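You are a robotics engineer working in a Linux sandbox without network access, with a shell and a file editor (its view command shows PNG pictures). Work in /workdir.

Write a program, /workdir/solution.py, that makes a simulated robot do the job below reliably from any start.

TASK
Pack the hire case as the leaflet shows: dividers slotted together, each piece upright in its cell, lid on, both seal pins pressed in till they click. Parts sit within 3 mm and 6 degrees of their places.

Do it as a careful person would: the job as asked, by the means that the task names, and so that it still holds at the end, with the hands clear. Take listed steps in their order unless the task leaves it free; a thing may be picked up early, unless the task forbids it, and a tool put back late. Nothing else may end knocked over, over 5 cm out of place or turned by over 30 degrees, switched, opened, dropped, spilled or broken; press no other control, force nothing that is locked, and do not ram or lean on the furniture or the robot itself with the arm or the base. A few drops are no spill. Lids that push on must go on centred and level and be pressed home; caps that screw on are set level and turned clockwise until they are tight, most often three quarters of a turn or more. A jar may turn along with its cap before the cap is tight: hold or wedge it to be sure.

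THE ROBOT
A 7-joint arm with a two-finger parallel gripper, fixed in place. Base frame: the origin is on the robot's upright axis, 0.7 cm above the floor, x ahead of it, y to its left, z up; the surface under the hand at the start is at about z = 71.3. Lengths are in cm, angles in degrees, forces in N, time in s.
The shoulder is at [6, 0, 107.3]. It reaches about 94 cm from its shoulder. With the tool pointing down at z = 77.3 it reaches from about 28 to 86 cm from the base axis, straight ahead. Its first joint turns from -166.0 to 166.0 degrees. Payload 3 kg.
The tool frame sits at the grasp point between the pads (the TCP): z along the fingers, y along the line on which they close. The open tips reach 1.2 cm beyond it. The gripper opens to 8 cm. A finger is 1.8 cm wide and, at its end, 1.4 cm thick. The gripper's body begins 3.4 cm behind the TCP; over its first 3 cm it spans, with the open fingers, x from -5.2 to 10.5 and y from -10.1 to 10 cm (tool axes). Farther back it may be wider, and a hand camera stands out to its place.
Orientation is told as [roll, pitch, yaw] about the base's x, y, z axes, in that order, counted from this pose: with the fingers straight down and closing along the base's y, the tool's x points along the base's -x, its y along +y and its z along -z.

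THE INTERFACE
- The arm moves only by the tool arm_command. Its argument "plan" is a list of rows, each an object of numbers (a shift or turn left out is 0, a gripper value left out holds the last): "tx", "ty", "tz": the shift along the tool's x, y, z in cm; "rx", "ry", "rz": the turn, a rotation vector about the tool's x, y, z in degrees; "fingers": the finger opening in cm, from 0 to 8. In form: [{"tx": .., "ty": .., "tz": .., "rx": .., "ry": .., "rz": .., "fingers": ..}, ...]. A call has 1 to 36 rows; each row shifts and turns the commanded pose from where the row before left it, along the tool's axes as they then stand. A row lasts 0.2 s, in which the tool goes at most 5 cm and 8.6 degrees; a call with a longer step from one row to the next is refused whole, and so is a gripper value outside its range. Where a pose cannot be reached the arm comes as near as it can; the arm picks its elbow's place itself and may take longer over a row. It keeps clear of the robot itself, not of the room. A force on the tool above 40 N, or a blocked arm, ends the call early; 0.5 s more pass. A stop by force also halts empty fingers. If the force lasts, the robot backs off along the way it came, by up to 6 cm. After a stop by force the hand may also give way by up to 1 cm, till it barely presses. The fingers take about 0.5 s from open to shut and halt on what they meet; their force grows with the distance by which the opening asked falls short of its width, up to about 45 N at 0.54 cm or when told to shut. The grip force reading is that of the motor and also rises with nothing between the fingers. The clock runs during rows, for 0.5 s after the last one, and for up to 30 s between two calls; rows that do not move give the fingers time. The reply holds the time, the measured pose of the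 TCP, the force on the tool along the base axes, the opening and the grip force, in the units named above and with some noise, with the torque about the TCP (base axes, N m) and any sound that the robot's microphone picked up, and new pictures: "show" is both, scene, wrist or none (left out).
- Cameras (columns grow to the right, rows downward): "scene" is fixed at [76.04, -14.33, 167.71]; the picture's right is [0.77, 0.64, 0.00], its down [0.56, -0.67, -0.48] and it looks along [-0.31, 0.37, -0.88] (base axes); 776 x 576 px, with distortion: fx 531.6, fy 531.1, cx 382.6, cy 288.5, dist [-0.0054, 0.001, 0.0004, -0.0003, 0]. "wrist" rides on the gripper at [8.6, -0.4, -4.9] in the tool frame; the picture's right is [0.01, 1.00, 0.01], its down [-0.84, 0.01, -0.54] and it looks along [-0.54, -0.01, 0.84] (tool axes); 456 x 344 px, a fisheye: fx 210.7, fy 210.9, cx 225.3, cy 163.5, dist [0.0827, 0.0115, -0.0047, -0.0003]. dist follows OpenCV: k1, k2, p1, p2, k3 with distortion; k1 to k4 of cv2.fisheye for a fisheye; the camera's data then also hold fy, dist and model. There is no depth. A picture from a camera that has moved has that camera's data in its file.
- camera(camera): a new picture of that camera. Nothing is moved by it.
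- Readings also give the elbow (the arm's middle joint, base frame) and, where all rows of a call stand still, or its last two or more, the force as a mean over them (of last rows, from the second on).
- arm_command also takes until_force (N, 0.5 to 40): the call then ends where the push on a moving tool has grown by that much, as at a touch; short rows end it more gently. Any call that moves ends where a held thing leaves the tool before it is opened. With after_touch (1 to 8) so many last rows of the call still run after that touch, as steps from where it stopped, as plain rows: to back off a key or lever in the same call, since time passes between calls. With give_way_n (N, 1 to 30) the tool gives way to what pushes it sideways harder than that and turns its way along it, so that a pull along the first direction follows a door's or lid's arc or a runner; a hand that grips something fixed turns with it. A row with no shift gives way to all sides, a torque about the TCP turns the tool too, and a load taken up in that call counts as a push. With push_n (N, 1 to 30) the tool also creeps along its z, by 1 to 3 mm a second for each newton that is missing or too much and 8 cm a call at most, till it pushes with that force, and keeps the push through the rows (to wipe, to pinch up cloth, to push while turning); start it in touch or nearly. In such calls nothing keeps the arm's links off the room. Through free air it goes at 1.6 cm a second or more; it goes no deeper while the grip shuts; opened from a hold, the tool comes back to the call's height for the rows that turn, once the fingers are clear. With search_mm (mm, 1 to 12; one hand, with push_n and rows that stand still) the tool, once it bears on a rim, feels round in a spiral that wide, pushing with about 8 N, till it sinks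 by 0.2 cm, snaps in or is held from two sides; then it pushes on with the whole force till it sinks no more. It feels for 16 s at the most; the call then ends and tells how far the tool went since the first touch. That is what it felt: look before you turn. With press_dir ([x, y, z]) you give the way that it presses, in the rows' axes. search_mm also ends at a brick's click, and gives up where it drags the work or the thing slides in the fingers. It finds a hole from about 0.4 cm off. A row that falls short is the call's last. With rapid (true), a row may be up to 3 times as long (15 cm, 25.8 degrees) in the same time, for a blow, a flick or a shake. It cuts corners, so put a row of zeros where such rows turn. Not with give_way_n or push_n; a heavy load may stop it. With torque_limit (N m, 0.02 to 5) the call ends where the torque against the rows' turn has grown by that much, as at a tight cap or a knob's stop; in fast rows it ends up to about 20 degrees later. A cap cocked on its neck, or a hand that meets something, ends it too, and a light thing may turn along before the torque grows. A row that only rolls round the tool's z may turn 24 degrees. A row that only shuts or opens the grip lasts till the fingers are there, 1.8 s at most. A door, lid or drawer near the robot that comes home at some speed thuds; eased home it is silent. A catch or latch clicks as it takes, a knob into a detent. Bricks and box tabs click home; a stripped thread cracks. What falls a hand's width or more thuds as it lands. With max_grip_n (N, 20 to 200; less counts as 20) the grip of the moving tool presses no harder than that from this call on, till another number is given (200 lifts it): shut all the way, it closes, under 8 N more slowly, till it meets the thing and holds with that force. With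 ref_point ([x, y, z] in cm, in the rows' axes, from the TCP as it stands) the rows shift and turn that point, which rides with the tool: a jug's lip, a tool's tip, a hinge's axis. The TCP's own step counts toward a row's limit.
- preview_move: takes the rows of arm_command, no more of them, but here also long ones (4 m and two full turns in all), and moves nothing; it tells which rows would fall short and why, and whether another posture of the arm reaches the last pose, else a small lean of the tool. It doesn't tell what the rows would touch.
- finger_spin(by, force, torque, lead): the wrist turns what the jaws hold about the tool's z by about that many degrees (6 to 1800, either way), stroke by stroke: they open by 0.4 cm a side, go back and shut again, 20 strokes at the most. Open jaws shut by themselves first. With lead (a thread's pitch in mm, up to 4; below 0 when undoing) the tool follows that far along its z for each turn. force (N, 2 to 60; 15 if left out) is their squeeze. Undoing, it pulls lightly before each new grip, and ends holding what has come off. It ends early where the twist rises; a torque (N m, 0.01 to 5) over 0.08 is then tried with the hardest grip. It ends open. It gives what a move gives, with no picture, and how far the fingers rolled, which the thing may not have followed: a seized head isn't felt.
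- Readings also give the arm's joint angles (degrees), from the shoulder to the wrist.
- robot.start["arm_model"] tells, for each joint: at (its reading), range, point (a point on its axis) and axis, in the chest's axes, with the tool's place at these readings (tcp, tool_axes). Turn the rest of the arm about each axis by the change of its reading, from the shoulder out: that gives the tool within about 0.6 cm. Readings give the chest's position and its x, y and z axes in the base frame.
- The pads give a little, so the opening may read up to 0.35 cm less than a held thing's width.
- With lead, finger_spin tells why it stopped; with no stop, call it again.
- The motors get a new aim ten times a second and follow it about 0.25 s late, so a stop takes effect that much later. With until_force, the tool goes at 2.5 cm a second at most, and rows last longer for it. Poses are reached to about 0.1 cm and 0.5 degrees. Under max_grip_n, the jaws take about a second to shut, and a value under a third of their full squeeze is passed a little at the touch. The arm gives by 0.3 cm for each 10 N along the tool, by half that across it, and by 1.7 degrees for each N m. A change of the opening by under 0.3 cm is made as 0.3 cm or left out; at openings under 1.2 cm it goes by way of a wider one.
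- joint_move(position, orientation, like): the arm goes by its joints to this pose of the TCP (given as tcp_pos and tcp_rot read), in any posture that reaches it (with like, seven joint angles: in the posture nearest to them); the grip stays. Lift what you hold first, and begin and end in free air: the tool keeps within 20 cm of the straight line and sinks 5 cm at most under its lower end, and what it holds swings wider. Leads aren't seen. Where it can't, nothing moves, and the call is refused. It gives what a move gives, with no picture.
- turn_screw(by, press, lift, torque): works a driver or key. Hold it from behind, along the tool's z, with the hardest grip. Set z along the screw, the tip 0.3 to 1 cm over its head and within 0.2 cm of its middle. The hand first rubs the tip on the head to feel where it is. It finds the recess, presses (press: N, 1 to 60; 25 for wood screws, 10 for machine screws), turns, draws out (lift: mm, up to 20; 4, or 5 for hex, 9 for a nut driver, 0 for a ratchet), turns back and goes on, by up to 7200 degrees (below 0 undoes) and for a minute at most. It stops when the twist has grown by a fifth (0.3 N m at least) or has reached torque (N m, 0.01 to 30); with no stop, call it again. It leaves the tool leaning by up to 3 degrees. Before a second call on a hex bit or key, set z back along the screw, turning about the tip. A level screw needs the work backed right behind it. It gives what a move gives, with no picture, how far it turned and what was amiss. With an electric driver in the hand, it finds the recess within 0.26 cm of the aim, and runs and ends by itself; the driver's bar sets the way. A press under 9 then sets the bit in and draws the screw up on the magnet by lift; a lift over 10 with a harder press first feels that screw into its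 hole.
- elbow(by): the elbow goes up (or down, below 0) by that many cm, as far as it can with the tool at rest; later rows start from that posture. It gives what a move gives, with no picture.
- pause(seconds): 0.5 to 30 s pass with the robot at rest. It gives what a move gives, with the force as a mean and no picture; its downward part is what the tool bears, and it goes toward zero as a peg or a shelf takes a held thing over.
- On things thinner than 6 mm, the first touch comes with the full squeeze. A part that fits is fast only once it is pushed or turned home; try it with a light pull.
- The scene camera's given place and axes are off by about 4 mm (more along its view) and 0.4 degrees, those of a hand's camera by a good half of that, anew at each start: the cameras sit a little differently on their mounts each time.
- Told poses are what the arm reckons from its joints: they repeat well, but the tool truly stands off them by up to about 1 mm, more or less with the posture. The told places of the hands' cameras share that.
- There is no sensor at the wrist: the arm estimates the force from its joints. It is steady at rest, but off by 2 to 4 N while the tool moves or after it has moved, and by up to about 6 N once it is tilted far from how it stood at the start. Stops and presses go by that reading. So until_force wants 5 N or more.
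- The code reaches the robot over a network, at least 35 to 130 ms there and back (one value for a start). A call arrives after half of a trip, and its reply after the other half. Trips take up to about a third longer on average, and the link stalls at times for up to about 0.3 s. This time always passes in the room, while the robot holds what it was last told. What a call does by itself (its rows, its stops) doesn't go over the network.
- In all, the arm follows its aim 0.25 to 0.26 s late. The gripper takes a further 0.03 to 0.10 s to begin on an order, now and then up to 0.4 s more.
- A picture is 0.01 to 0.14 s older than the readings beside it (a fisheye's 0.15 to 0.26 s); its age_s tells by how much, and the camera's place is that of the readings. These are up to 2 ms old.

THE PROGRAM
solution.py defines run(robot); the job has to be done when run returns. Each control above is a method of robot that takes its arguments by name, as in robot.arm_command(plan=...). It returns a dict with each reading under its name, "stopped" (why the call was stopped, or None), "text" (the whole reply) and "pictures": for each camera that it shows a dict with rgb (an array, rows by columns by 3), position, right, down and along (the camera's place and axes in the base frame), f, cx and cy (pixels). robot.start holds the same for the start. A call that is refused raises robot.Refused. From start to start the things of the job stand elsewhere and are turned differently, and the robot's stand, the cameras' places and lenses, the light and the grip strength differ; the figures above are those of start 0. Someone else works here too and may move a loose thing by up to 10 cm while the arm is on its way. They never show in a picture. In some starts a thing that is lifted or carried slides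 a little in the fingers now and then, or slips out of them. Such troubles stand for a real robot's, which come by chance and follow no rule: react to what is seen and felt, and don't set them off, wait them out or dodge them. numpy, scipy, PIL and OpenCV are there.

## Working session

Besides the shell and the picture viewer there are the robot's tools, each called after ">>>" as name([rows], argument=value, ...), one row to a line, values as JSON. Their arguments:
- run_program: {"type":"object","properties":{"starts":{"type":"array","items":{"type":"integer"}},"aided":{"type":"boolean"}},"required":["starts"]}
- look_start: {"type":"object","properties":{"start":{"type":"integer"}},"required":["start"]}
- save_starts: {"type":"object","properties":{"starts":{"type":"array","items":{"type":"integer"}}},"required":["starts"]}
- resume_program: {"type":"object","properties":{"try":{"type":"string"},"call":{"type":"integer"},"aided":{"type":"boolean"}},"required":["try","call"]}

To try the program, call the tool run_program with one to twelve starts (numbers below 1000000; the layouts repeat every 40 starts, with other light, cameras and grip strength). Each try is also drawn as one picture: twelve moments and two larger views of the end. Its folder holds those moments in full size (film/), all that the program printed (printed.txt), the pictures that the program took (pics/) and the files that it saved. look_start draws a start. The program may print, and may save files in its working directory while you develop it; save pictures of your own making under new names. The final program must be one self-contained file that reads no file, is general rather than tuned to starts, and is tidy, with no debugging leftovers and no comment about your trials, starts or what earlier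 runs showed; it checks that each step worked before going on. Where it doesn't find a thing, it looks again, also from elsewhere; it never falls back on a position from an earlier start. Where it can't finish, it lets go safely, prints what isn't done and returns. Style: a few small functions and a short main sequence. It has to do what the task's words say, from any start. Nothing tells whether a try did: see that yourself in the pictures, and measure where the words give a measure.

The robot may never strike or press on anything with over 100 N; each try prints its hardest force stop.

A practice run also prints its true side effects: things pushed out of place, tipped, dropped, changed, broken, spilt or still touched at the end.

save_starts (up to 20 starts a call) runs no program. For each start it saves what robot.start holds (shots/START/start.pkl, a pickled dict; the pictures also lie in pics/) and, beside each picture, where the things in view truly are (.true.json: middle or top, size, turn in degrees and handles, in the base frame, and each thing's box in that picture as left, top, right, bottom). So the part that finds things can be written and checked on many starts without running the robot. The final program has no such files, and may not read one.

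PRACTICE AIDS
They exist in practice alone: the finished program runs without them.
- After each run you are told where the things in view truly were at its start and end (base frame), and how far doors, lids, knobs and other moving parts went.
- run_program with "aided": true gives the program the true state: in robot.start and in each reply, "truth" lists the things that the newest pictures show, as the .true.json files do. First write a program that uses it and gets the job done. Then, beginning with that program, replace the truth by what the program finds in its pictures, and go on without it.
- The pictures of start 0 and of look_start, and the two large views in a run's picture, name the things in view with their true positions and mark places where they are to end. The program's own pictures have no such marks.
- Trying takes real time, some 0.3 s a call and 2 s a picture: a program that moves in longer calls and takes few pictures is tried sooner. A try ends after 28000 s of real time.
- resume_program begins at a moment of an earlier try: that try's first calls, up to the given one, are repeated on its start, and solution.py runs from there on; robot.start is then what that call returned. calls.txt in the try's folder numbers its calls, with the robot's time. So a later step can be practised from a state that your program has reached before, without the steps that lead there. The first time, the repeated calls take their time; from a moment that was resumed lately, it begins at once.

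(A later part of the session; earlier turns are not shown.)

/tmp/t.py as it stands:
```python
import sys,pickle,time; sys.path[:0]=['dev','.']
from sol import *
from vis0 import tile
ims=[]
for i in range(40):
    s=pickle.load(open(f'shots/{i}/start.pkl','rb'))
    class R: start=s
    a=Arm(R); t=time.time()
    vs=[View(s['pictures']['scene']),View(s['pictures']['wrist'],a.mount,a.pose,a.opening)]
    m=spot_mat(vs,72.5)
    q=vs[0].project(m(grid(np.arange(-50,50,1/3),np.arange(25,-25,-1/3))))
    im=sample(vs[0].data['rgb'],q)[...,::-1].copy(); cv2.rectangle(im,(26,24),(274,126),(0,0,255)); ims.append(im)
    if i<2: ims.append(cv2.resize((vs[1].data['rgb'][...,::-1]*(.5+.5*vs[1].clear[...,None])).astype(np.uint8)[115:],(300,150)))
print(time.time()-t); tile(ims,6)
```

```bash
cd /workdir && cat src/e_bench.py src/f_case.py src/g_dividers.py
```

```text
# ---------------------------------------------------------------- keeping clear of things

TRAVEL_HEIGHT = 15.0


@dataclass
class Grasp:
    frame: Pose         # the thing's pose
    grip: Pose          # the tool's pose in that frame
    width: float
    slack: float        # by how much the fingers open wider
    cost: float = 0.0
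    thing: object = None

    @property
    def pose(self):
        return self.frame @ self.grip

    @property
    def opening(self):
        return self.width + self.slack


def hand_boxes(opening):
    """The hand as boxes in the tool's frame, by their ranges in x, y and z; the fingers' come first."""
    inner = opening / 2
    finger = [(0.9, FINGER_THICKNESS, (-0.5, TIP)), (1.0, 1.8, (-1.2, -0.5)), (1.1, 2.3, (-2, -1.2)), (1.1, 2.7, (-3.7, -2))]
    boxes = [[(-half, half), sorted([side * inner, side * (inner + thick)]), zs]
             for half, thick, zs in finger for side in (-1, 1)]
    return np.array(boxes + [[(-2.2, 2.2), (-10.1, 10.1), (-5, -3.6)], [(-3.2, 3.2), (-10.1, 10.1), (-11, -5)],
                             [(-5.3, 11.4), (-2.5, 2.5), (-11, -5.1)], [(-5.5, 5.5), (-5.5, 5.5), (-28, -11)]])


def gaps(pose, opening, cloud, ground):
    """How far each finger and the hand's body, which is given extra room, stay off the points and the ground."""
    boxes = hand_boxes(opening)
    points = pose.local(cloud[norm(cloud - pose([0, 0, -8])) < 23])
    out = np.abs(points[:, None] - boxes.mean(2)) - np.ptp(boxes, axis=2) / 2
    lowest = pose.p[2] + np.sum(np.min(boxes * pose.R[2, :, None], 2), 1)
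    free = np.minimum(np.min(norm(out.clip(0)) + out.max(2).clip(None, 0), 0, initial=9.0), 4 * (lowest - ground))
    return np.array([free[:8:2].min(), free[1:8:2].min(), free[8:].min() - 0.3])


def block_cloud(x, y, z):
    """Points on the sides and the top of a block that stands round the origin."""
    xs, ys = (np.linspace(-half, half, int(half / 0.3) + 2) for half in (x, y))
    top = grid(xs, ys, z)
    border = np.vstack([top[0], top[-1], top[:, 0], top[:, -1]])
    return np.vstack([top[::2, ::2].reshape(-1, 3)] + [border - drop * Z for drop in np.arange(0, z, 1.4)])


def cup_cloud(cup, scale):
    height = cup.kind.height
    rings = [ring(CUP_RADIUS, z, 24) for z in np.linspace(0.5, height, 5)] + [ring(1.0, height, 6)]
    return cup.pose(scale * np.vstack(rings))


class Bench:
    """What is known of the things on the table, and the moves that keep clear of them."""

    def __init__(self, robot):
        self.arm = Arm(robot)
        self.scale = 1.0
        self.mat = self.case = self.leaflet = self.lid = None
        self.dividers, self.cups = [], []       # those that aren't packed yet
        self.packed = set()                     # the kinds and cells of the cups in the case
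        self.held = None                        # the grasp of what is in the hand
        self.pins, self.holders = [], []
        self.last_trouble = "a part isn't seen in its place"

    def obstacles(self):
        scale, parts = self.scale, [np.zeros((0, 3))]
        parts += [foot + scale * ring(HOLDER_RADIUS, z, 12) for foot in self.holders for z in (0.8, 1.6, HOLDER_HEIGHT)]
        parts += [pin(solid) for pin in self.pins for solid in pin_solids(scale)]
        if self.case:
            parts += [self.case(scale * block_cloud(*size)) for size in (RIM, LEDGE, LUG)]
        if self.lid:
            parts += [self.lid(scale * block_cloud(*size)) for size in (LID, HANDLE, (*LUG[:2], TAB_THICKNESS))]
        if self.leaflet:
            width, height = LEAFLET_SIZE
            parts += [self.leaflet(grid(np.arange(-1.5, width + 2) - width / 2, np.arange(height), 0.3).reshape(-1, 3))]
        parts += [d.pose(scale * block_cloud(d.length / 2, WALL / 2, DIVIDER_HEIGHT)) for d in self.dividers]
        cups = self.cups + [Cup(kind, self.at(x, y, FLOOR)) for kind, x, y in self.packed]
        return np.vstack(parts + [cup_cloud(cup, scale) for cup in cups])

    def ground(self, point):
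        return on_ground(point, self.mat, self.scale)

    def at(self, x, y, z=0.0, yaw=0.0):
        """A pose that is given in the case's frame and in nominal lengths."""
        return self.case.nudged([*self.scale * np.array([x, y, z]), 0, 0, yaw])

    def route(self, pose):
        """The lowest way to the pose on which the hand stays clear."""
        cloud = self.obstacles()
        cloud = cloud[cloud[:, 2] > self.mat.p[2] + TRAVEL_HEIGHT - 6]
        for height in self.mat.p[2] + TRAVEL_HEIGHT + np.array([0, 5, 10, 16]):
            poses = self.arm.route(pose, height)
            if all(gaps(step, 8, cloud, 0).min() > 1 for step in poses if step.p[2] > height - 0.1):
                break
        return poses

    def go(self, pose, fingers=None):
        self.arm.follow(self.route(pose), fingers)

    def look_from(self, pose, fingers=None):
        self.arm.follow(self.route(pose) + [pose] * 2, fingers, show="wrist")
        self.arm.trim()
        return self.arm.view()

    def look_at(self, target, distance, yaw=0, slant=4):
        """A view of the target, with the fingers out of the way; the yaw counts from the arm's heading."""
        cloud, fingers = self.obstacles(), None if self.held else 8
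        if self.arm.is_wound_up() and not self.held:
            self.go(from_polar([outward(self.mat.p), 40, self.mat.p[2] + 35, 0, 0, 0]))
            self.arm.unwind()
            print("  unwound", self.arm.reply["joint angles"])  #D
        for pose in self.arm.vantages(target, distance, yaw, slant):
            if strain(pose) < 1.2 and gaps(pose, 8, cloud, self.mat.p[2] + 7).min() > 2:
                return self.look_from(pose, fingers)
        return self.look_from(within_reach(Pose(target + 28 * Z, hand(outward(target)))), fingers)

    def choose(self, grasps, room, least=0.05):
        """The cheapest grasp in reach with the least gap round the hand; less than room counts against it."""
        cloud, rated = self.obstacles(), []
        for cost, grasp in sorted(((g.cost + strain(g.pose), g) for g in grasps), key=lambda pair: pair[0]):
            if cost == np.inf or len(rated) >= 12 and cost > rated[11][0]:
                break
            free = gaps(grasp.pose, grasp.opening, cloud, self.ground(grasp.pose.p)[2])
            if free[:2].min() > least and free[2] > 0.05:
                cost += 3 * np.sum(np.maximum(1 - free / room, 0) ** 2)
                rated = sorted(rated + [(cost, grasp)], key=lambda pair: pair[0])
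        for _, grasp in rated[:12]:
            if self.arm.can_follow(self.route(grasp.pose)):
                return grasp
        raise Trouble("the hand has no room")

    def above(self, pose, height=TRAVEL_HEIGHT):
        return within_reach(pose.shifted((self.mat.p[2] + height - pose.p[2]) * Z))

    def lower(self, pose):
        """Feels its way down to the pose, making up for the arm's lag on the last stretch."""
        arm = self.arm
        if not arm.feel(pose.shifted(2 * Z)):
            return False
        return arm.feel(pose.shifted(0.7 * flat(arm.aim.p - arm.pose.p)), step=0.3)

    def take(self, grasp):
        """Goes down on a thing from above and closes on it."""
        arm = self.arm
        if not self.lower(grasp.pose) and arm.pose.p[2] > grasp.pose.p[2] + 0.35:
            raise Trouble("something is in the hand's way")
        self.held = grasp
        arm.close_on(grasp.width)
        if not self.holding() or arm.opening > 1.1 * grasp.width + 0.15:
            raise Trouble("the fingers missed")
        error = grasp.pose.inverse() @ arm.pose
        kept = Pose(error.p * [1, 0, 1], turn(turn_vector(error.R) * Y))    # the pads square up the rest
        self.held = replace(grasp, grip=grasp.grip @ kept)

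    def holding(self):
        return self.arm.opening > squeeze(self.held.width) + 0.1

    def load(self):
        """The pose of the thing in the hand."""
        return self.arm.pose @ self.held.grip.inverse()

    def set_down(self, place, gap=0.4, force=6):
        """Lowers the thing in the hand until it rests. Returns how far over its place that is."""
        if self.lower((place @ self.held.grip).shifted(gap * Z)):
            self.arm.sink(gap + 0.8, force, 0.15)
        print("  down", place.local(self.load().p), turn_vector(place.R.T @ self.load().R), self.arm.opening)  #D
        return self.load().p[2] - place.p[2]

    def release(self, slack=1.2):
        width, self.held = max(self.held.width, self.arm.opening), None
        self.arm.grip(width + min(slack, 0.4), width + slack)
        self.arm.shift(3 * Z)

    def let_go(self):
        """Puts what is still in the hand back where it came from, and raises the hand."""
        if self.held and self.holding() and norm(self.arm.pose.p - self.held.pose.p) > 0.5:
            self.go(self.above(self.held.pose, 12))
            self.set_down(self.held.frame)
        if self.held:
            self.release(self.held.slack)
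        self.go(self.above(self.arm.aim, max(TRAVEL_HEIGHT, self.arm.aim.p[2] - self.mat.p[2])))

    def press(self, spot, proud, force):
        """Presses a thing that stands proud down to the spot with shut fingers. Returns what is left, and any sound."""
        arm = self.arm
        home = min((spot @ Pose(TIP * Z, hand(yaw)) for yaw in (0, 180)), key=strain)
        self.go(home.shifted((proud + 4) * Z), fingers=0)
        self.lower(home.shifted((proud + 0.6) * Z))
        arm.sink(proud + 2, force, 0.15)
        left, sound = arm.pose.p[2] - home.p[2], str(arm.reply.get("heard"))
        print("  pressed", home.local(arm.pose.p), sound)  #D
        arm.shift(4 * Z)
        return left, sound

    def track_case(self, views):
        """Updates the case's pose; where the views don't show it at its place, looks for it from higher up."""
        model = case_model(self.scale)
        fit = refine(views, self.case, model, (0.3, 0.3, 0, 0, 0, 1), (5, 3, 2))
        if norm(fit.pose.p - self.case.p) > 0.12 or fit.support < 0.6: print("  track", self.case.local(fit.pose.p), round(fit.pose.yaw - self.case.yaw, 2), round(fit.support, 2))  #D
        if fit.support < 0.55:
            views = [self.look_at(self.case.p, 36), self.look_at(self.case.p, 28, 90)]
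            fit = best_fit(views, [self.case, spot_case(views, self.case)], model, (1, 1, 0, 0, 0, 3), (8, 5, 3, 2))
            print("  track again", self.case.local(fit.pose.p), round(fit.pose.yaw - self.case.yaw, 2), round(fit.support, 2))  #D
        if fit.support < 0.4:
            raise Trouble("the case isn't to be seen")
        self.case = fit.pose


# ---------------------------------------------------------------- step 1: the case

def locate_mat(bench):
    """Finds the mat in the scene camera's picture or, failing that, in views from the hand."""
    arm = bench.arm
    scene = View(arm.robot.camera(camera="scene")["pictures"]["scene"])
    views = [scene]
    for azimuth in (60, 20, -20, -60):
        bench.mat = spot_mat(views, ROUGH_WORK_HEIGHT)
        if bench.mat:
            return scene
        high = from_polar([azimuth, 50, ROUGH_WORK_HEIGHT + 40, 0, 0, 0])
        arm.follow(arm.route(high, high.p[2]) + [high] * 2, show="wrist")
        views.append(arm.view())
    raise Trouble("the mat isn't to be seen")


def study_case(bench):
    """Measures the case from all sides, which also tells how the hand's camera sits, and feels its floor."""
    arm, model, mount_doubt = bench.arm, case_model(1), (0.2, 0.2, 0.3, 0.3, 0.3, 0.3)
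    scene = locate_mat(bench)
    views = [bench.look_at(bench.mat.p, 40, slant=12)]
    bench.mat = spot_mat([scene, *views], ROUGH_WORK_HEIGHT) or bench.mat
    case = refine(views, spot_case(views, bench.mat), model, (1, 1, 1, 0, 0, 3), (6, 4, 2)).pose
    behind = [bench.look_at(bench.mat([12 * side, 26, 8]), 40, 25 * side, 40) for side in (1, -1)]
    bench.leaflet = find_leaflet([scene, *views, *behind], bench.mat)
    for distance, yaw, slant in ((27, -90, 5), (24, 0, 20), (27, 90, 5), (24, 170, 20)):
        views.append(bench.look_at(case([0, 0, 4]), distance, yaw, slant))
    fit = refine(views, case, model, (1, 1, 2, 0, 0, 3, 0.04, *mount_doubt), (8, 5, 3, 2))
    print("case", fit.pose.p, fit.growth, fit.support, arm.mount, "leaflet", fit.pose.local(bench.leaflet.p))  #D
    if fit.support < 0.5:
        arm.mount[:] = 0
        raise Trouble("the case isn't to be seen")
    views += [bench.look_at(fit.pose([13 * side, 0, 4]), 15, -90 * side) for side in (-1, 1)]
    bench.go(Pose(fit.pose([0, 0, 8]), hand(outward(fit.pose.p))), fingers=0)
    if arm.sink(5.5, step=0.5) or not arm.sink(2.5):
        raise Trouble("the case's floor isn't where it seemed to be")
    case = fit.pose.shifted((arm.pose.p[2] - TIP - FLOOR - fit.pose.p[2]) * Z)
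    print("floor", case.p - fit.pose.p, arm.reply["ft_force"])  #D
    arm.shift(7 * Z, 1.5)
    final = refine(views, case, case_model(fit.growth), (0.3, 0.3, 0, 0, 0, 1, 0.01, *mount_doubt), (3, 2, 2))
    bench.case, bench.scale = final.pose, fit.growth * final.growth
    bench.mat = fit_mat(views[:5], bench.mat.shifted((case.p[2] - bench.mat.p[2]) * Z), bench.scale)
    bench.leaflet = find_leaflet([scene, views[0], *behind], bench.mat)
    print("case", bench.case.p, bench.scale, final.support, arm.mount, "mat", bench.case.local(bench.mat.p), "leaflet", bench.case.local(bench.leaflet.p))  #D
    _pk.dump((bench.case.p, bench.case.R, bench.scale, arm.mount), open("cal.pkl", "wb"))  #D


# ---------------------------------------------------------------- step 2: the dividers

DIVIDER_PLACES = [(LONG, 0, 3, 0), (LONG, 0, -3, 0), (SHORT, 0, 0, 90), (SHORT, -6, 0, 90), (SHORT, 6, 0, 90)]
STORE_X = -30.0         # the end of the mat on which the lid and the dividers are laid out


def survey_store(bench):
    views = [bench.look_at(bench.at(STORE_X, y).p, distance) for y, distance in ((4, 28), (-11, 23), (-19, 23), (-26, 23))]
    bench.lid = find_lid(views[:2], bench.at(STORE_X, 4), bench.scale).pose
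    bench.dividers = find_dividers(views[1:], bench.at(STORE_X, -14), bench.scale)
    print("store", bench.case.local(bench.lid.p), [(d.length, bench.case.local(d.pose.p)[:2], round(d.support, 2)) for d in bench.dividers])  #D


def divider_grasps(divider, scale):
    """Grasps of the top edge: best near the middle, worst where the fingers can't follow it into the case."""
    end = scale * divider.length / 2
    for x in np.r_[0, np.arange(end - 2.25, 0.5, -0.3)]:
        at_slot = abs(wrap(x - end, scale * CELL) - scale * WALL) < 1.5
        hindered = at_slot and divider.length == SHORT
        cost = x / 8 + 2 * hindered + at_slot
        height = scale * DIVIDER_HEIGHT + TIP - (1.2 if hindered else 1.8)
        for side, yaw, slack in product((1, -1), (0, 180), (1.3, 0.7, 0.45)):
            grip = Pose(np.array([side * x, 0, height]), hand(yaw))
            yield Grasp(divider.pose, grip, WALL, slack, cost + 0.3 / slack, divider)


def shove_divider(bench, divider):
    """Pushes a divider along its length, so that its end stands out from its neighbours."""
    frame = divider.pose.nudged([0, 0, 0, 0, 0, 180 * (divider.pose.R[:, 0] @ bench.mat.R[:, 0] < 0)])
    behind = np.array([bench.scale * divider.length / 2 + FINGER_THICKNESS + 0.6, 0, 2.4 + TIP])
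    start = bench.choose([Grasp(frame, Pose(behind, hand(yaw)), 0, 0) for yaw in (90, 270)], 0.3, -0.3).pose
    bench.go(bench.above(start, 10), fingers=0)
    if bench.lower(start):
        bench.arm.feel(start.shifted(-4.6 * frame.R[:, 0]), 10, 0.3)
        print("  shoved", frame.local(bench.arm.pose.p) - behind, bench.arm.reply["ft_force"])  #D
        bench.arm.shift(0.8 * frame.R[:, 0], 0.3)
    bench.arm.shift(4 * Z)
    bench.dividers = []


def choose_divider(bench, length):
    """A grasp of a divider of this length; where they stand too close for the fingers, it makes room."""
    for _ in range(3):
        if not any(divider.length == length for divider in bench.dividers):
            survey_store(bench)
        dividers = [divider for divider in bench.dividers if divider.length == length]
        if not dividers:
            raise Trouble("no such divider stands ready")
        with suppress(Trouble):
            return bench.choose([grasp for divider in dividers for grasp in divider_grasps(divider, bench.scale)], 0.6)
        shove_divider(bench, min(dividers, key=lambda divider: bench.mat.local(divider.pose.p)[0]))
    raise Trouble("the fingers don't fit between the dividers")


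def take_divider(bench, length):
    """Picks a divider out of its clips after a close look."""
    grasp = choose_divider(bench, length)
    targets = [grasp.frame([0, 0, DIVIDER_HEIGHT]) - aside * bench.case.R[:, 1] for aside in (7, 2)]
    views = [bench.look_at(target, 19, polar(grasp.pose)[3], 0) for target in targets]
    fit = refine(views, grasp.frame, divider_model(length, bench.scale), (0.15, 0.2, 0, 0, 0, 1), (3, 2))
    print("divider", length, "grasp", grasp.grip.p, grasp.opening, "relook", grasp.frame.local(fit.pose.p), round(fit.support, 2))  #D
    if fit.support < 0.6 or norm(fit.pose.p - grasp.frame.p) > 0.3:
        raise Trouble("the divider has moved")
    grasp.frame = fit.pose
    bench.go(bench.above(grasp.pose, 9), fingers=grasp.opening)
    bench.take(grasp)
    bench.dividers.remove(grasp.thing)
    bench.arm.shift(3 * Z, 0.5)


def way_in(place, length, scale):
    """A divider's poses on its way past the rim: one corner dips in, moves up to the wall, and the other follows."""
    corner, rim = scale * length / 2, scale * (RIM[2] - FLOOR)
    steps = ((-0.25, 0.8, 4), (-0.25, -0.5, 4), (0.05, -0.5, 4), (0.05, -0.35, 0), (0, -0.7, 0))
    return [place.nudged([corner + x, 0, rim + z, 0, tilt, 0]) @ Pose(-corner * X) for x, z, tilt in steps]


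def insert_divider(bench, length, x, y, yaw):
    """Lowers the divider in the hand into the case. Returns how far over its place it came to rest."""
    arm, grip = bench.arm, bench.held.grip
    yaw = min((yaw, yaw + 180), key=lambda angle: strain(bench.at(x, y, FLOOR, angle) @ grip))
    bench.track_case([bench.look_from(Pose(bench.case([0, 0, 17]), bench.at(x, y, 0, yaw).R @ grip.R))])
    place = bench.at(x, y, FLOOR, yaw)
    first, *others = [pose @ grip for pose in way_in(place, length, bench.scale)]
    bench.go(first.shifted(3 * Z))
    bench.lower(first)
    lag = flat(arm.aim.p - first.p)
    for pose in others:
        arm.feel(pose.shifted(lag), 6, 0.25)
        if arm.reply["stopped"]: print("  caught", place.local(bench.load().p))  #D
    arm.sink(RIM[2])
    print("  down", place.local(bench.load().p), turn_vector(place.R.T @ bench.load().R), arm.opening)  #D
    return bench.load().p[2] - place.p[2]


def bring_divider(bench, length, x, y, yaw):
    take_divider(bench, length)
    if not any(insert_divider(bench, length, x, y, yaw) < 1.7 for _ in range(2)):
        raise Trouble("the divider doesn't go in")
    bench.release()


def divider_is_in(bench, length, x, y, yaw):
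    """Looks at a divider's place from above and from the side, and presses it down where it stands proud."""
    model = divider_model(length, bench.scale)
    for _ in range(4):
        top = bench.at(x, y, FLOOR + DIVIDER_HEIGHT, yaw)
        facing = wrap(top.yaw + 90 - outward(top.p) - 45, 180) + 45
        views = [bench.look_at(top.p, 19, facing, slant) for slant in (3, 32)]
        bench.track_case(views)
        place = bench.at(x, y, FLOOR, yaw)
        guesses = [place.nudged([0, 0, z, 0, tilt * z, 0]) for z in (0, 0.5, 1, 1.6) for tilt in (0, 5, -5)][2:]
        fit = best_fit(views, guesses, model, (0.2, 0.2, 0.5, 0, 3, 1), (5, 3, 2))
        print("  seen", place.local(fit.pose.p), turn_vector(place.R.T @ fit.pose.R), round(fit.support, 2))  #D
        if fit.support < 0.6:
            return False
        proud, along = max((place.local(fit.pose(along * X))[2], along) for along in (CELL, -CELL))
        if proud < 0.2:
            return True
        bench.press(top.nudged([along * (lean(fit.pose) > 1.5), 0, 0, 0, 0, 0]), proud, 15)
    raise Trouble("the divider doesn't go home")


def pack_dividers(bench):
    for place in DIVIDER_PLACES:
        persist(bench, bring_divider, divider_is_in, *place)
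```

```bash
cd /workdir && cat src/h_cups.py src/i_lid.py src/j_pins.py src/z_main.py; cat dev/harness.py dev/t.py dev/mk.sh dev/sum.py dev/sub.py
```

```text
# ---------------------------------------------------------------- step 3: the pieces

CUP_PLACES = ([(VOTIVE, x, 0) for x in (-9, -3, 3, 9)] + [(SHOT, x, y) for y in (6, -6) for x in (-3, 3)]
              + [(POT, x, y) for y in (6, -6) for x in (-9, 9)])
TABLE_SPOTS = ((-8, -17), (14, -17), (36, -17), (36, 6), (16, 8), (-8, 8))


def survey_cups(bench):
    views = [bench.look_at(bench.at(x, y).p, 27) for x, y in TABLE_SPOTS]
    feet = bench.case(grid(np.arange(-24, 54, 0.45), np.arange(-29, 26, 0.45), -0.2))
    cups = [cup for cup in find_cups(views, feet, bench.mat, bench.scale)
            if outside(*bench.case.local(cup.pose.p)[:2], bench.scale * RIM) > 1]
    bench.cups = []
    for cup in cups:
        kinds = [other.kind for other in bench.cups] + [kind for kind, _, _ in bench.packed]
        if kinds.count(cup.kind) < 4:
            bench.cups.append(cup)
    print("cups", [(c.kind.name[:2], *bench.case.local(c.pose.p)[:2].round(1).tolist(), round(lean(c.pose)), round(float(c.support), 2)) for c in cups])  #D


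def cup_grasps(cup, scale):
    """Grasps of the part that stands out of the case. A leaning hand reaches farther, most with its pads' tips."""
    lowest = scale * (RIM[2] - FLOOR) + 0.25
    for pitch, short in [(pitch, 0) for pitch in (0, 15, -15, 28, -28, 40)] + [(44, 0.4), (48, 0.8)]:
        height = lowest + TIP * np.cos(np.radians(pitch)) + FINGER_WIDTH / 2 * np.sin(np.radians(abs(pitch)))
        for yaw, slack in product(range(0, 360, 15), (2.6, 1.0)):
            grip = Pose((height - short / 2) * Z + short * towards(yaw), hand(yaw, pitch))
            yield Grasp(cup.pose, grip, 2 * scale * CUP_RADIUS, slack, abs(pitch) / 12 + 3 * short, cup)


def take_cup(bench, kind):
    """Picks the handiest cup of a kind after a close look."""
    if not any(cup.kind is kind for cup in bench.cups):
        survey_cups(bench)
    cups = [cup for cup in bench.cups if cup.kind is kind]
    if not cups:
        raise Trouble(f"no {kind.name} stands ready")
    grasp = bench.choose([grasp for cup in cups for grasp in cup_grasps(cup, bench.scale)], 1.2)
    view = bench.look_from(bench.above(grasp.pose, 13), fingers=grasp.opening)
    fit = refine([view], grasp.frame, cup_model(kind, bench.scale), (0.3, 0.3), (5, 3, 2))
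    print(kind.name, bench.case.local(grasp.frame.p), round(lean(grasp.frame)), "grasp", polar(grasp.pose)[[1, 3, 4, 5]].round(), grasp.slack, "relook", (fit.pose.p - grasp.frame.p)[:2], round(fit.support, 2))  #D
    if fit.support < 0.35 or norm(fit.pose.p - grasp.frame.p) > 0.6:
        raise Trouble(f"the {kind.name} has moved")
    bench.take(replace(grasp, frame=fit.pose))
    bench.cups.remove(grasp.thing)
    bench.arm.shift(2 * Z)


def diagonal(bench, grasp, foot):
    """The grasp, moved to a cup in a cell and turned so that the fingers come between its neighbours."""
    across = heading(grasp.grip.R[:, 1]) - bench.case.yaw
    frames = [Pose(foot + 0.5 * Z, turn((yaw - across) * Z)) for yaw in (45, 135, 225, 315)]
    best = bench.choose([replace(grasp, frame=frame, slack=1.2) for frame in frames], 1.0, -0.4)
    return replace(best, frame=Pose(foot, best.frame.R))


def bring_cup(bench, kind, x, y):
    take_cup(bench, kind)
    put = diagonal(bench, bench.held, bench.at(x, y, FLOOR).p)
    bench.look_from(bench.above(put.pose, 13))
    if bench.set_down(put.frame) > 2:
        raise Trouble(f"the {kind.name} doesn't go into its cell")
    bench.release()


def cup_is_in(bench, kind, x, y):
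    """Looks into a cell and centres the cup that stands there."""
    for tolerance in (0.17, 0.17, 0.2, 0.23, 0.28):
        view = bench.look_at(bench.at(x, y, kind.height).p, 14, polar(bench.arm.aim)[3], 0)
        bench.track_case([view])
        cell = bench.at(x, y, FLOOR)
        guesses = [cell] + [cell.shifted(0.45 * towards(yaw)) for yaw in range(0, 360, 60)]
        fit = best_fit([view], guesses, mouth_model(kind, bench.scale), (0.3, 0.3), (4, 3, 2))
        print("  seen", cell.local(fit.pose.p)[:2], round(fit.support, 2))  #D
        if fit.support < 0.58:
            return False
        bench.packed.add((kind, x, y))
        if norm(fit.pose.p - cell.p) < tolerance:
            return True
        grasp = diagonal(bench, next(cup_grasps(Cup(kind, fit.pose), bench.scale)), fit.pose.p)
        bench.go(grasp.pose.shifted(4 * Z), fingers=grasp.opening)
        bench.take(grasp)
        bench.set_down(Pose(cell.p, grasp.frame.R))
        bench.release()
    raise Trouble(f"the {kind.name} doesn't stay in the middle of its cell")


def pack_cups(bench):
    for place in CUP_PLACES:
        persist(bench, bring_cup, cup_is_in, *place)


# ---------------------------------------------------------------- step 4: the lid

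def lid_grasps(lid, scale):
    """Grasps of the handle by its sides or, less good, by its ends."""
    for yaw, pitch in product((0, 90, 180, 270), (0, 12, -12, 24, 36)):
        grip = Pose((scale * (LID[2] + 0.5) + TIP) * Z, hand(yaw, pitch))
        by_ends = yaw in (90, 270)
        yield Grasp(lid, grip, 2 * scale * HANDLE[0 if by_ends else 1], 2.4, abs(pitch) / 12 + 4 * by_ends)


def take_lid(bench):
    """Lifts the lid by its handle, first drawing its tab out from under the case's ledge."""
    arm, scale = bench.arm, bench.scale
    area = Pose(flat(bench.lid.p) + bench.mat.p[2] * Z)
    views = [bench.look_at(area([0, 0, 4]), distance, yaw) for distance, yaw in ((32, 70), (25, 0))]
    fit = find_lid(views, area, scale)
    print("lid", bench.case.local(fit.pose.p), round(wrap(fit.pose.yaw - bench.case.yaw, 180)), round(lean(fit.pose), 1), round(fit.support, 2))  #D
    if fit.support < 0.4:
        raise Trouble("the lid isn't to be seen")
    bench.lid = fit.pose
    grasp = bench.choose(lid_grasps(fit.pose, scale), 0.3)
    views.append(bench.look_from(bench.above(grasp.pose, 15), fingers=8))
    fit = refine(views, fit.pose, lid_model(scale), (0.3, 0.3, 0.1, 0.5, 0.5, 1), (3, 2))
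    if refine(views[-1:], fit.pose, lid_model(scale), (0.1, 0.1), (2,)).support < 0.4:
        raise Trouble("the lid has moved")
    bench.go(bench.above(grasp.pose, 11), fingers=grasp.opening)
    bench.take(replace(grasp, frame=fit.pose))
    for step in (0.8 * Z, 3 * unit(flat(fit.pose.p - bench.case.p)), 4 * Z):
        arm.feel(within_reach(arm.aim.shifted(step)), 10)
    bench.go(bench.above(arm.aim, 20))


def bring_lid(bench):
    bench.track_case([bench.look_at(bench.case([0, 0, 4]), 22, yaw) for yaw in (-80, 80)])
    take_lid(bench)
    places = [bench.at(0, 0, LEDGE[2], yaw) for yaw in (0, 180)]
    place = min(places, key=lambda place: abs(wrap(place.yaw - bench.load().yaw)) / 90 + strain(place @ bench.held.grip))
    seated = place @ bench.held.grip
    bench.look_from(bench.above(seated, 20))
    bench.go(seated.shifted(7 * Z))
    if bench.set_down(place, 1.6, 12) > 0.7:
        raise Trouble("the lid doesn't go on")
    bench.release(2.4)


def lid_is_on(bench):
    place = bench.at(0, 0, LEDGE[2])
    views = [bench.look_at(bench.case([0, 0, 6]), 22, yaw) for yaw in (90, 0)]
    fit = refine(views, place, lid_model(bench.scale), (0.3, 0.3, 0.3, 2, 2, 1), (5, 3, 2))
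    print("  lid on", place.local(fit.pose.p), turn_vector(place.R.T @ fit.pose.R), round(fit.support, 2))  #D
    if fit.support > 0.55:
        bench.lid = fit.pose
    return fit.support > 0.55 and norm(fit.pose.p - place.p) < 0.5 and lean(fit.pose) < 1.8


def close_case(bench):
    persist(bench, bring_lid, lid_is_on)


# ---------------------------------------------------------------- step 5: the pins

PIN_SLANT = 50.0        # of the hand as it picks up a lying pin, so that it can then stand it up
TAB_TOP = LUG[2] + TAB_THICKNESS
PIN_SPOTS = ((-8, -17), (14, -17), (-30, -17), (-8, 10), (16, 8), (36, 6), (36, -17), (-30, 6))


def pin_grip(slant):
    """The tool's pose on a pin's head, in the pin's frame; a slant leans the hand over the head's end."""
    return Pose(np.array([0.5 + abs(slant) / 500, 0, 0.75 + slant / 140]), lying(X, 0).R.T @ hand(0, slant))


def pin_grasps(pin, scale):
    """Grasps of a loose pin from all sides, each centred on what comes between the pads."""
    points = pin(np.vstack(pin_solids(scale) + [ring(SHANK_RADIUS, z, 6) for z in np.arange(-2, 0, 0.3)]))
    head = pin([0, 0, 0.6])
    for aside, pitch in product(range(0, 360, 15), range(-24, 45, 4)):
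        yaw = heading(pin.R[:, 2]) + aside
        x, y, _ = Pose(head, turn(yaw * Z)).local(points).T
        low, high = np.percentile(y[np.abs(x) < FINGER_WIDTH / 2 + 0.2], [0, 100])
        pose = Pose(head + (low + high) / 2 * towards(yaw + 90) + min(0.5 + abs(pitch) / 150, 0.7) * Z, hand(yaw, pitch))
        cost = abs(wrap(aside, 90)) / 20 + abs(wrap(aside, 180)) / 60 + abs(pitch) / 20
        for slack in (1.6, 0.8):
            yield Grasp(pin, pin.inverse() @ pose, high - low, slack, cost)


def examine_pin(bench, head):
    """The pose of the pin whose head is near the point, from two close views, or None."""
    views = [bench.look_at(head, 18, yaw, 14) for yaw in (-20, 100)]
    spots = red_spots(views, head + grid(*[np.arange(-4, 4, 0.2)] * 2))
    if not len(spots):
        return None
    fit = fit_pin(views, min(spots, key=lambda spot: norm(spot - head)), bench.mat, bench.scale)
    print("pin", bench.case.local(fit.pose.p), round(wrap(heading(fit.pose.R[:, 2]) - bench.case.yaw)), round(lean(fit.pose)), round(fit.support, 2))  #D
    return fit.pose if fit.support > 0.45 else None


def search_pin(bench):
    """Looks over the table until it finds a loose pin."""
    for x, y in PIN_SPOTS:
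        views = [bench.look_at(bench.at(x, y).p, 27)]
        bench.holders = bench.holders or find_holders(views, bench.mat, bench.scale)
        spots = red_spots(views, bench.at(x, y)(grid(*[np.arange(-17, 17, 0.25)] * 2, 1.0)))
        for head in spots[outside(*bench.case.local(spots).T[:2], bench.scale * LUG) > 1][:3]:
            pin = examine_pin(bench, head)
            if pin:
                return pin
    raise Trouble("no loose pin is to be seen")


def move_pin(bench, pin, place):
    """Lays a loose pin down at the place, turned as nearly like it as the arm allows. Returns its new pose."""
    bench.pins = [pin]
    grasp = bench.choose(pin_grasps(pin, bench.scale), 0.6, -0.5)
    print("  grasp", grasp.grip.p, polar(grasp.pose), round(grasp.width, 1), grasp.slack, round(grasp.cost, 1))  #D
    bench.go(bench.above(grasp.pose, 10), fingers=grasp.opening)
    bench.take(grasp)
    bench.pins = []
    bench.arm.shift(3 * Z)
    put = bench.choose([replace(bench.held, frame=place.nudged([0, 0, 0, by, 0, 0]), cost=abs(by) / 30)
                        for by in range(-180, 180, 15)], 0.1, -1)
    bench.go(bench.above(put.pose, 6))
    bench.set_down(put.frame)
    bench.release()
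    return examine_pin(bench, put.frame([0, 0, HEAD_HEIGHT / 2])) or search_pin(bench)


def lay_out_pin(bench):
    """Gets a pin to lie on the cleared end of the mat with its head towards the case. Returns its pose."""
    pin, place = search_pin(bench), lying(bench.mat(bench.scale * np.array([32, -2, 1.0])), bench.mat.yaw + 180)
    for _ in range(4):
        yaw = heading(pin.R[:, 2])
        if norm(pin.p - place.p) < 3 and abs(wrap(yaw - bench.mat.yaw - 180)) < 20:
            return lying(flat(pin.p) + place.p[2] * Z, yaw)
        pin = move_pin(bench, pin, place)
    raise Trouble("the pin doesn't stay where it is laid")


def take_pin(bench):
    pin = lay_out_pin(bench)
    grasp = Grasp(pin, pin_grip(PIN_SLANT), 2 * bench.scale * HEAD_RADIUS, 3.0)
    view = bench.look_from(grasp.pose.shifted(5 * Z), fingers=grasp.opening)
    fit = refine([view], pin, pin_model(bench.scale), (0, 0.3, 0.3, 5), (5, 3, 2))
    print("  relook", pin.local(fit.pose.p), turn_vector(pin.R.T @ fit.pose.R), round(fit.support, 2))  #D
    if fit.support < 0.5:
        raise Trouble("the pin has moved")
    bench.take(replace(grasp, frame=fit.pose))
    bench.arm.shift(3 * Z)


def bring_pin(bench, side):
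    """Stands a pin in the hole of a tab, with the hand leaning away from the case."""
    take_pin(bench)
    seats = [(bench.at(side * HOLE_X, 0, TAB_TOP + 1, 90 - 90 * side + by), abs(by) / 30) for by in (0, 15, -15, 30, -30)]
    put = bench.choose([replace(bench.held, frame=seat, slack=0, cost=cost) for seat, cost in seats], 0.3)
    view = bench.look_from(put.pose.shifted(8 * Z))
    fit = refine([view], bench.load(), pin_model(bench.scale), (0.2, 0.05, 0.2, 1, 3), (5, 3, 2))
    print("  in hand", bench.load().local(fit.pose([0, 0, -2.3])) + 2.3 * Z, turn_vector(bench.load().R.T @ fit.pose.R), round(fit.support, 2), polar(put.pose))  #D
    for aside in (0 * X, 0.2 * X, -0.2 * X, 0.2 * Y, -0.2 * Y):
        if bench.set_down(put.frame @ Pose(aside - bench.scale * Z), SHANK_LENGTH + 0.3, 9) < 1.45:
            return bench.release(2)
        bench.arm.shift(3 * Z)
    raise Trouble("the pin doesn't go into its hole")


def pin_is_in(bench, side):
    """Looks whether a pin stands in the tab, and presses it home."""
    seat = bench.at(side * HOLE_X, 0, TAB_TOP, 90 - 90 * side)
    view = bench.look_at(seat.p, 16, wrap(seat.yaw + 180 - outward(seat.p) - 45) + 45 + 20 * -side, 25)
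    fit = best_fit([view], [seat.shifted(z * Z) for z in (0, 0.7, 1.4)], head_model(bench.scale), (0.2, 0.2, 0.4), (5, 3, 2))
    print("  seen", seat.local(fit.pose.p), round(fit.support, 2))  #D
    if fit.support < 0.5:
        return False
    left, sound = bench.press(seat.shifted(bench.scale * HEAD_HEIGHT * Z), max(seat.local(fit.pose.p)[2], 0.8), 30)
    if "snap" not in sound and "click" not in sound and left > 0.15:
        raise Trouble("the pin doesn't click home")
    return left > -0.6


def seal_case(bench):
    for side in (-1, 1):
        persist(bench, bring_pin, pin_is_in, side)


# ---------------------------------------------------------------- the job

def persist(bench, bring, is_in, *place, tries=10):
    """Brings a part to its place until it is seen to be there. After trouble, it looks at everything afresh."""
    trouble = None
    for _ in range(tries):
        try:
            if trouble:
                bench.let_go()
            else:
                bring(bench, *place)
            if is_in(bench, *place):
                return
            trouble = None
        except Trouble as error:
            print("TROUBLE", error)  #D
            trouble = bench.last_trouble = error
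        bench.dividers, bench.cups, bench.pins = [], [], []
    raise Trouble(bench.last_trouble)


def withdraw(bench):
    """Leaves the hand empty and clear of the work."""
    for _ in range(3):
        with suppress(Trouble):
            bench.let_go()
            return bench.go(bench.above(bench.arm.aim, 25))


def run(robot):
    bench = Bench(robot)
    steps = {"measuring the case": study_case, "dividers": pack_dividers, "pieces": pack_cups,
             "lid": close_case, "seal pins": seal_case}
    try:
        for name, step in list(steps.items()):
            step(bench)
            del steps[name]
        print("The case is packed and sealed.")
    except Trouble as trouble:
        print(f"Stopped because {trouble}. Not done: {', '.join(steps)}.")
    if bench.mat:
        bench.let_go(); bench.look_at(bench.case([0, 0, 4]), 30)  #D
        withdraw(bench)


# ---- dev harness
import pickle as _pk, traceback as _tb, sys as _sys, time as _time, builtins as _b
_LOG = []; _OUT = []
def print(*a):
    with np.printoptions(precision=2, suppress=True, linewidth=220):
        _OUT.append('[%d] ' % len(_LOG) + ' '.join(str(x) for x in a))
def _slim(o):
    o = dict(o); o['pictures'] = {k: {a: b for a, b in p.items() if a != 'rgb'} for k, p in (o.get('pictures') or {}).items()}
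    return o
class _Spy:
    def __init__(s, r):
        s._r = r; s.start = r.start; s.Refused = r.Refused; _LOG.append(('start', {}, _slim(r.start), ''))
    def __getattr__(s, name):
        def call(**kw):
            o = getattr(s._r, name)(**kw)
            st = [f.name for f in _tb.extract_stack()]; st = st[st.index('run') + 2:-1]
            _LOG.append((name, kw, _slim(o), '/'.join(st)))
            return o
        return call
_run = run
def run(robot):
    t0 = _time.process_time()
    try:
        _run(_Spy(robot))
    except Exception:
        _OUT.append(_tb.format_exc()); _b.print(_OUT[-1][-500:])
    finally:
        _OUT.append('cpu %.0f calls %d pics %d' % (_time.process_time() - t0, len(_LOG), sum(len(l[2]['pictures']) for l in _LOG)))
        _pk.dump(_LOG, open('log.pkl', 'wb')); open('out.txt', 'w').write('\n'.join(_OUT) + '\n'); _b.print(_OUT[-1])
import sys; sys.path.insert(0,'/workdir'); sys.path.insert(0,'/workdir/dev')
import pickle, glob, time, json
from sol import *
import sol
from vis0 import tile
np.set_printoptions(precision=3,suppress=True,linewidth=200)
def tool_of(o): return Pose(np.array(o['tcp_pos'],float),Rotation.from_euler('xyz',o['tcp_rot'],degrees=True).as_matrix()@DOWN)
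def wv(o,mount): return View(o['pictures']['wrist'],mount,tool_of(o),o['width'])
def draw(view,ptsets,crop=None,size=450,cols=((0,255,255),(255,0,255),(0,0,255),(255,255,0)),text=None,gain=1.):
    im=np.clip(view.data['rgb'][...,::-1]*float(gain),0,255).astype(np.uint8); qs=[view.project(np.reshape(p,(-1,3))) for p in ptsets]
    if crop is None: k=size/im.shape[1]; o=np.zeros(2); sh=(size,int(im.shape[0]*k))
    else:
        q=view.project(np.reshape(crop,(-1,3))) if crop is not True else np.vstack(qs)
        q=np.clip(q,0,[im.shape[1],im.shape[0]])
        lo,hi=q.min(0)-8,q.max(0)+8; w=(hi-lo).max(); o=(lo+hi)/2-w/2; k=size/w; sh=(size,size)
    out=cv2.warpAffine(im,np.array([[k,0,-k*o[0]],[0,k,-k*o[1]]]),sh,flags=cv2.INTER_CUBIC if k>=1 else cv2.INTER_LINEAR)
    for i,q in enumerate(qs):
        for x,y in (q-o)*k:
            if -9<x<3000 and -9<y<3000: cv2.circle(out,(int(round(x)),int(round(y))),1 if k>1.4 else 0,cols[i%len(cols)],-1)
    if text is not None: cv2.putText(out,str(text),(4,18),0,.6,(0,255,255),2)
    return out
def ray(view,px):
    r=least_squares(lambda d:view.project(view.camera(np.r_[d,1.]))-px,[0,0.]).x
    return view.camera.p,unit(view.camera.R@np.r_[r,1.])
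def hit(view,px,z):
    c,d=ray(view,np.array(px,float)); return c+d*(z-c[2])/d[2]
def start0():
    L=pickle.load(open('/workdir/runs/004_start0/log.pkl','rb'))[1:]+pickle.load(open('/workdir/runs/005_start0/log.pkl','rb'))[1:15]
    m=np.array([-0.069,-0.048,-0.259,-0.032,0.177,-0.19])
    h0,h1=np.array([34.16,42.076,71.92]),np.array([54.065,22.,71.92])
    return [wv(o,m) for o in L],Pose((h0+h1)/2,turn(heading(h1-h0)*Z))
def fitdims(vs,pose,d,fn,free=(0,1,2,5),spans=(5,3,2,2,2)):
    """fn(d)-> list of ('sil'|'line', points, contrast, n)"""
    d=np.array(d,float); free=list(free)
    for span in spans:
        M=[]
        for v in vs:
            for k,(kind,S,con,n) in enumerate(fn(d)):
                idx=np.arange(len(S))
                if kind=='sil': idx=cv2.convexHull(np.float32(v.project(pose(S))),None,True,False)[:,0]; idx=np.r_[idx,idx[0]]
                Wt=np.eye(len(S))[idx]
                way=np.r_[0,np.cumsum(norm(np.diff(S[idx],axis=0)))]; at=(np.arange(n)[:,None]+[.5,.52])*way[-1]/n
                W=np.stack([np.interp(at,way,c) for c in Wt.T],-1); E=W@S
                ok=v.shows(v.project(pose(E[:,0])))
                q,nn,st=find_edges(v,pose(E),con,span); ok&=st>.04
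                M.append((v,k,W[ok,0],q[ok],nn[ok]))
        def ap(x):
            st=np.zeros(6); st[free]=x[:len(free)]; return pose.nudged(st),d+x[len(free):]
        def res(x):
            P,dd=ap(x); S=fn(dd)
            return np.concatenate([((v.project(P(W@S[k][1]))-q)*n).sum(1) for v,k,W,q,n in M]+[x*.3])
        r=least_squares(res,np.zeros(len(free)+len(d)),loss='cauchy',f_scale=.2*span); pose,d=ap(r.x)
    return pose,d,np.median(abs(r.fun)),[[pose(W@fn(d)[k][1]) for v2,k,W,q,n in M if v2 is v] for v in vs]
import os
class Run:
        s.path=path=glob.glob('/workdir/runs/'+path)[0]; s.L=pickle.load(open(path+'/log.pkl','rb')); s.mount=np.zeros(6); s.k=int(path.split('start')[-1].split('_')[0])
        s.files={}
        for cam in ('wrist','scene'):
            fs=sorted(glob.glob(path+'/pics/*_%s.png'%cam),key=lambda f:int(f.split('/')[-1].split('_')[0]))
            idx=[i for i,l in enumerate(s.L) if cam in l[2]['pictures']]
            s.files[cam]=dict(zip(idx,fs[len(fs)-len(idx):]))
        s.idx=list(s.files['wrist']); s.cache={}
        s.truth=s.L[0][2].get('truth')
        if os.path.exists(path+'/cal.pkl'):
            p,R,s.scale,m=pickle.load(open(path+'/cal.pkl','rb')); s.case=Pose(p,R); s.mount[:]=m
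    def view(s,i,cam='wrist'):
        if (i,cam) not in s.cache:
            o=s.L[i][2]; o['pictures'][cam]['rgb']=cv2.imread(s.files[cam][i])[...,::-1].copy()
            s.cache[i,cam]=wv(o,s.mount) if cam=='wrist' else View(o['pictures'][cam])
        return s.cache[i,cam]
    @property
    def V(s): return [s.view(i) for i in s.idx]
    def things(s):
        T=[]
        for l in s.L:
            for t in l[2].get('truth') or []:
                if not any(u['name']==t['name'] and norm(np.subtract(u['centre'],t['centre']))<1 for u in T): T.append(t)
        return T
def ortho(views,frame,ur,vr,z,ppc=8):
    P=frame(grid(np.arange(*ur,1/ppc),np.arange(vr[1],vr[0],-1/ppc),z)); best=np.zeros(P.shape[:2]); out=np.zeros(P.shape,np.uint8)
    for v in views:
        q=v.project(P); w=v.shows(q)*(unit(v.camera.p-P)[...,2]); m=w>best; best[m]=w[m]; out[m]=sample(v.data['rgb'],q)[m][:,::-1]
    return out
def moves(r,th=.25):
    """prints changes of true things over the calls"""
    last={}
    for i,l in enumerate(r.L):
        o=l[2]
        if o.get('heard'): print(i,'heard',o['heard'],l[3][-40:])
        if o.get('stopped') and 'as much as' not in o['stopped']: print(i,'STOP',o['stopped'],l[3][-60:])
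def calls(r,a,b):
    for i in range(a,min(b+1,len(r.L))):
        n,kw,o,st=r.L[i]
        if 'tcp_pos' in o: print(i,n[:4],len(kw.get('plan',[])),'/'.join(st.split('/')[-4:-1]),'t',o['clock'],r.case.local(np.array(o['tcp_pos'])).round(2),'F',o['ft_force'],'w',o['width'],(o['stopped'] or '')[:50],o.get('heard') or '','P' if o['pictures'] else '')
def fk(r,angles):
    m=r.L[0][2]['arm_model']; ch=np.array(r.L[0][2]['chest position']); T=Pose(np.zeros(3)); pts=[];axs=[]
    for p,a,at,q in zip(m['point'],m['axis'],m['at'],angles):
        p=np.array(p); R=turn(np.array(a)*(q-at)); pts.append(T(p)+ch); axs.append(T.R@a); T=T@Pose(p-R@p,R)
    return np.array(pts+[T(m['tcp'])+ch]),np.array(axs)
def mark(r,word):
    import re
    m=re.search(r'\[(\d+)\] '+word,open(r.path+'/out.txt').read()); return int(m.group(1)) if m else None
def runs(g): return [Run(p[len('/workdir/runs/'):]) for p in sorted(glob.glob('/workdir/runs/'+g),key=lambda p:(p.split('/')[-1][:3],int(p.split('start')[-1].split('_')[0])))]
#!/bin/bash
# mk.sh [extra files] : builds sol.py and solution.py
cd /workdir; cat src/*.py > sol.py; cat sol.py "$@" > solution.py; python3 -m py_compile solution.py
import sys,glob,re
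for f in sorted(glob.glob('/workdir/runs/%s/out.txt'%sys.argv[1]),key=lambda f:(f.split('/')[-2][:3],int(re.search(r'start(\d+)',f).group(1)))):
    L=open(f).read().splitlines(); print('==',f.split('/')[-2],L[-1])
    n=0
    for l in L[:-1]:
        if re.search('TROUBLE|caught|track|unwound|Stopped|Error|pressed.*None',l):
            n+=1
            if n<12: print('  ',l[:150])
def sub(p,a,b,n=1):
    p='/workdir/src/'+p if '/' not in p else p
    s=open(p).read(); assert a in s,(p,a); open(p,'w').write(s.replace(a,b,n))
def cut(p,a,b,new):
    """replaces from a up to (not including) b; b None = the end"""
    p='/workdir/src/'+p; s=open(p).read(); i=s.index(a); j=len(s) if b is None else s.index(b,i+1); open(p,'w').write(s[:i]+new+s[j:])
```

```bash
cd /workdir && sed -n '/^def divider_model/,/^def lid_model/p' src_v016/d_parts.py; cat dev/ts.py dev/x3.py; diff <(cat src_v016/[abce-z]*.py) <(cat src/[abce-z]*.py)
```

```text
def divider_model(length, scale):
    x, z = scale * length / 2, scale * DIVIDER_HEIGHT
    top = edges_along([[-x, 0, z], [x, 0, z]], 0.5)
    ends = both_ends(edges_along([[x, -0.06, z], [x, 0.06, z]], 0.04))
    return lambda view, pose: [(top, stripe(TAN, WALL)), (ends, more(TAN))]


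def streaks(colours, shown):
    """Thin, bright, brown lines."""
    image = cv2.GaussianBlur(colours @ TAN, (0, 0), 0.6)
    return np.tanh(cv2.morphologyEx(image, cv2.MORPH_TOPHAT, np.ones((9, 9))) / 0.35)


def find_dividers(views, area, scale):
    """The dividers that stand on edge within about 20 cm of a pose, by their top edges."""
    points = area(grid(np.arange(-24, 24, 0.1), np.arange(-17, 17, 0.1), scale * DIVIDER_HEIGHT))
    image = plan_view(views, points, streaks)
    bright = points[(image > 0.25) & (image > 1.25 * cv2.blur(image, (7, 7)))]
    dividers = []
    for _ in range(8):
        line = best_line(bright, area)
        x, y, _ = line.local(bright).T
        run = np.sort(x[np.abs(y) < 0.2])
        run = max(np.split(run, np.nonzero(np.diff(run) > 1.3)[0] + 1), key=len)
        bright = bright[np.abs(y) > 0.4]
        if len(run) > 80 and np.ptp(run) > 0.7 * SHORT:
            length = min((LONG, SHORT), key=lambda size: abs(scale * size - np.ptp(run)))
            pose = line.nudged([(run[0] + run[-1]) / 2, 0, 0, 0, 0, 0])
            fit = refine(views, pose, divider_model(length, scale), (1, 0.2, 0, 0, 0, 1), (4, 2))
            dividers.append(Divider(length, fit.pose, fit.support))
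    return [divider for divider in dividers if divider.support > 0.4]


def best_line(points, area):
    """The level line with the most points on it, as a pose."""
    bins = np.arange(-30, 30, 0.1)
    frames = [area.nudged([0, 0, 0, 0, 0, yaw]) for yaw in np.arange(-90, 90, 0.5)]
    votes = np.array([np.histogram(frame.local(points)[:, 1], len(bins), (-30.05, 29.95))[0] for frame in frames])
    row, column = np.unravel_index(ndimage.gaussian_filter1d(votes * 1.0, 1).argmax(), votes.shape)
    return frames[row].nudged([0, bins[column], 0, 0, 0, 0])


def lid_model(scale):
exec(open('/workdir/dev/t.py').read())
ims=[]
for r in runs('017*'):
    i=mark(r,'DROP') or 56
    js=[j for j in r.idx if j>=i][:7]; V=[r.view(j) for j in js]; s=r.scale
    area=r.case.nudged([-30*s,-14*s,0,0,0,0])
    t=time.time(); D=find_dividers([V[1],V[3],V[4]] if len(V)>4 else V[1:],area,s)
    print(r.k,'%.1fs'%(time.time()-t),[(d.length,*r.case.local(d.pose.p)[:2].round(1).tolist(),*np.round([d.support,d.face,d.over],2).tolist()) for d in D])

def run(robot):
    bench = Bench(robot); arm = bench.arm
    rng = np.random.default_rng(int(abs(robot.start["tcp_pos"][0]) * 1000))
    study_case(bench)
    k = int(rng.integers(5))
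    for place in DIVIDER_PLACES[:k]:
        persist(bench, bring_divider, lambda *a: True, *place)
    take_divider(bench, DIVIDER_PLACES[k][0])
    h = rng.uniform(2, 8)
    arm.follow(straight(arm.aim, arm.aim.shifted((h - 3) * Z).nudged([0, rng.normal() * .2, 0, rng.normal() * 2, rng.normal() * 2, rng.normal() * 1]), 1))
    arm.grip(3); bench.held = None; print("DROP", k, h)
    bench.let_go()
    for y in (-7, -11, -15, -19, -26):
        bench.look_at(bench.at(STORE_X, y).p, 23)
    for x, yaw in ((-36, 0), (-24, 180)):
        p = bench.at(x, -14).p
        bench.look_at(p, 22, wrap(bench.case.yaw + yaw - outward(p) - 45) + 45, 35)
    print("STRAY DONE")
    survey_cups(bench)
    for kind in (VOTIVE, SHOT, POT):
        try:
            take_cup(bench, kind)
            arm.shift(2 * Z)
            arm.feel(Pose(arm.aim.p, arm.aim.R @ turn(48 * Y)), step=1)
            arm.grip(8); bench.held = None
        except Trouble as t:
            print("TROUBLE", t)
        bench.let_go()
    print("LYING")
    survey_cups(bench)
```

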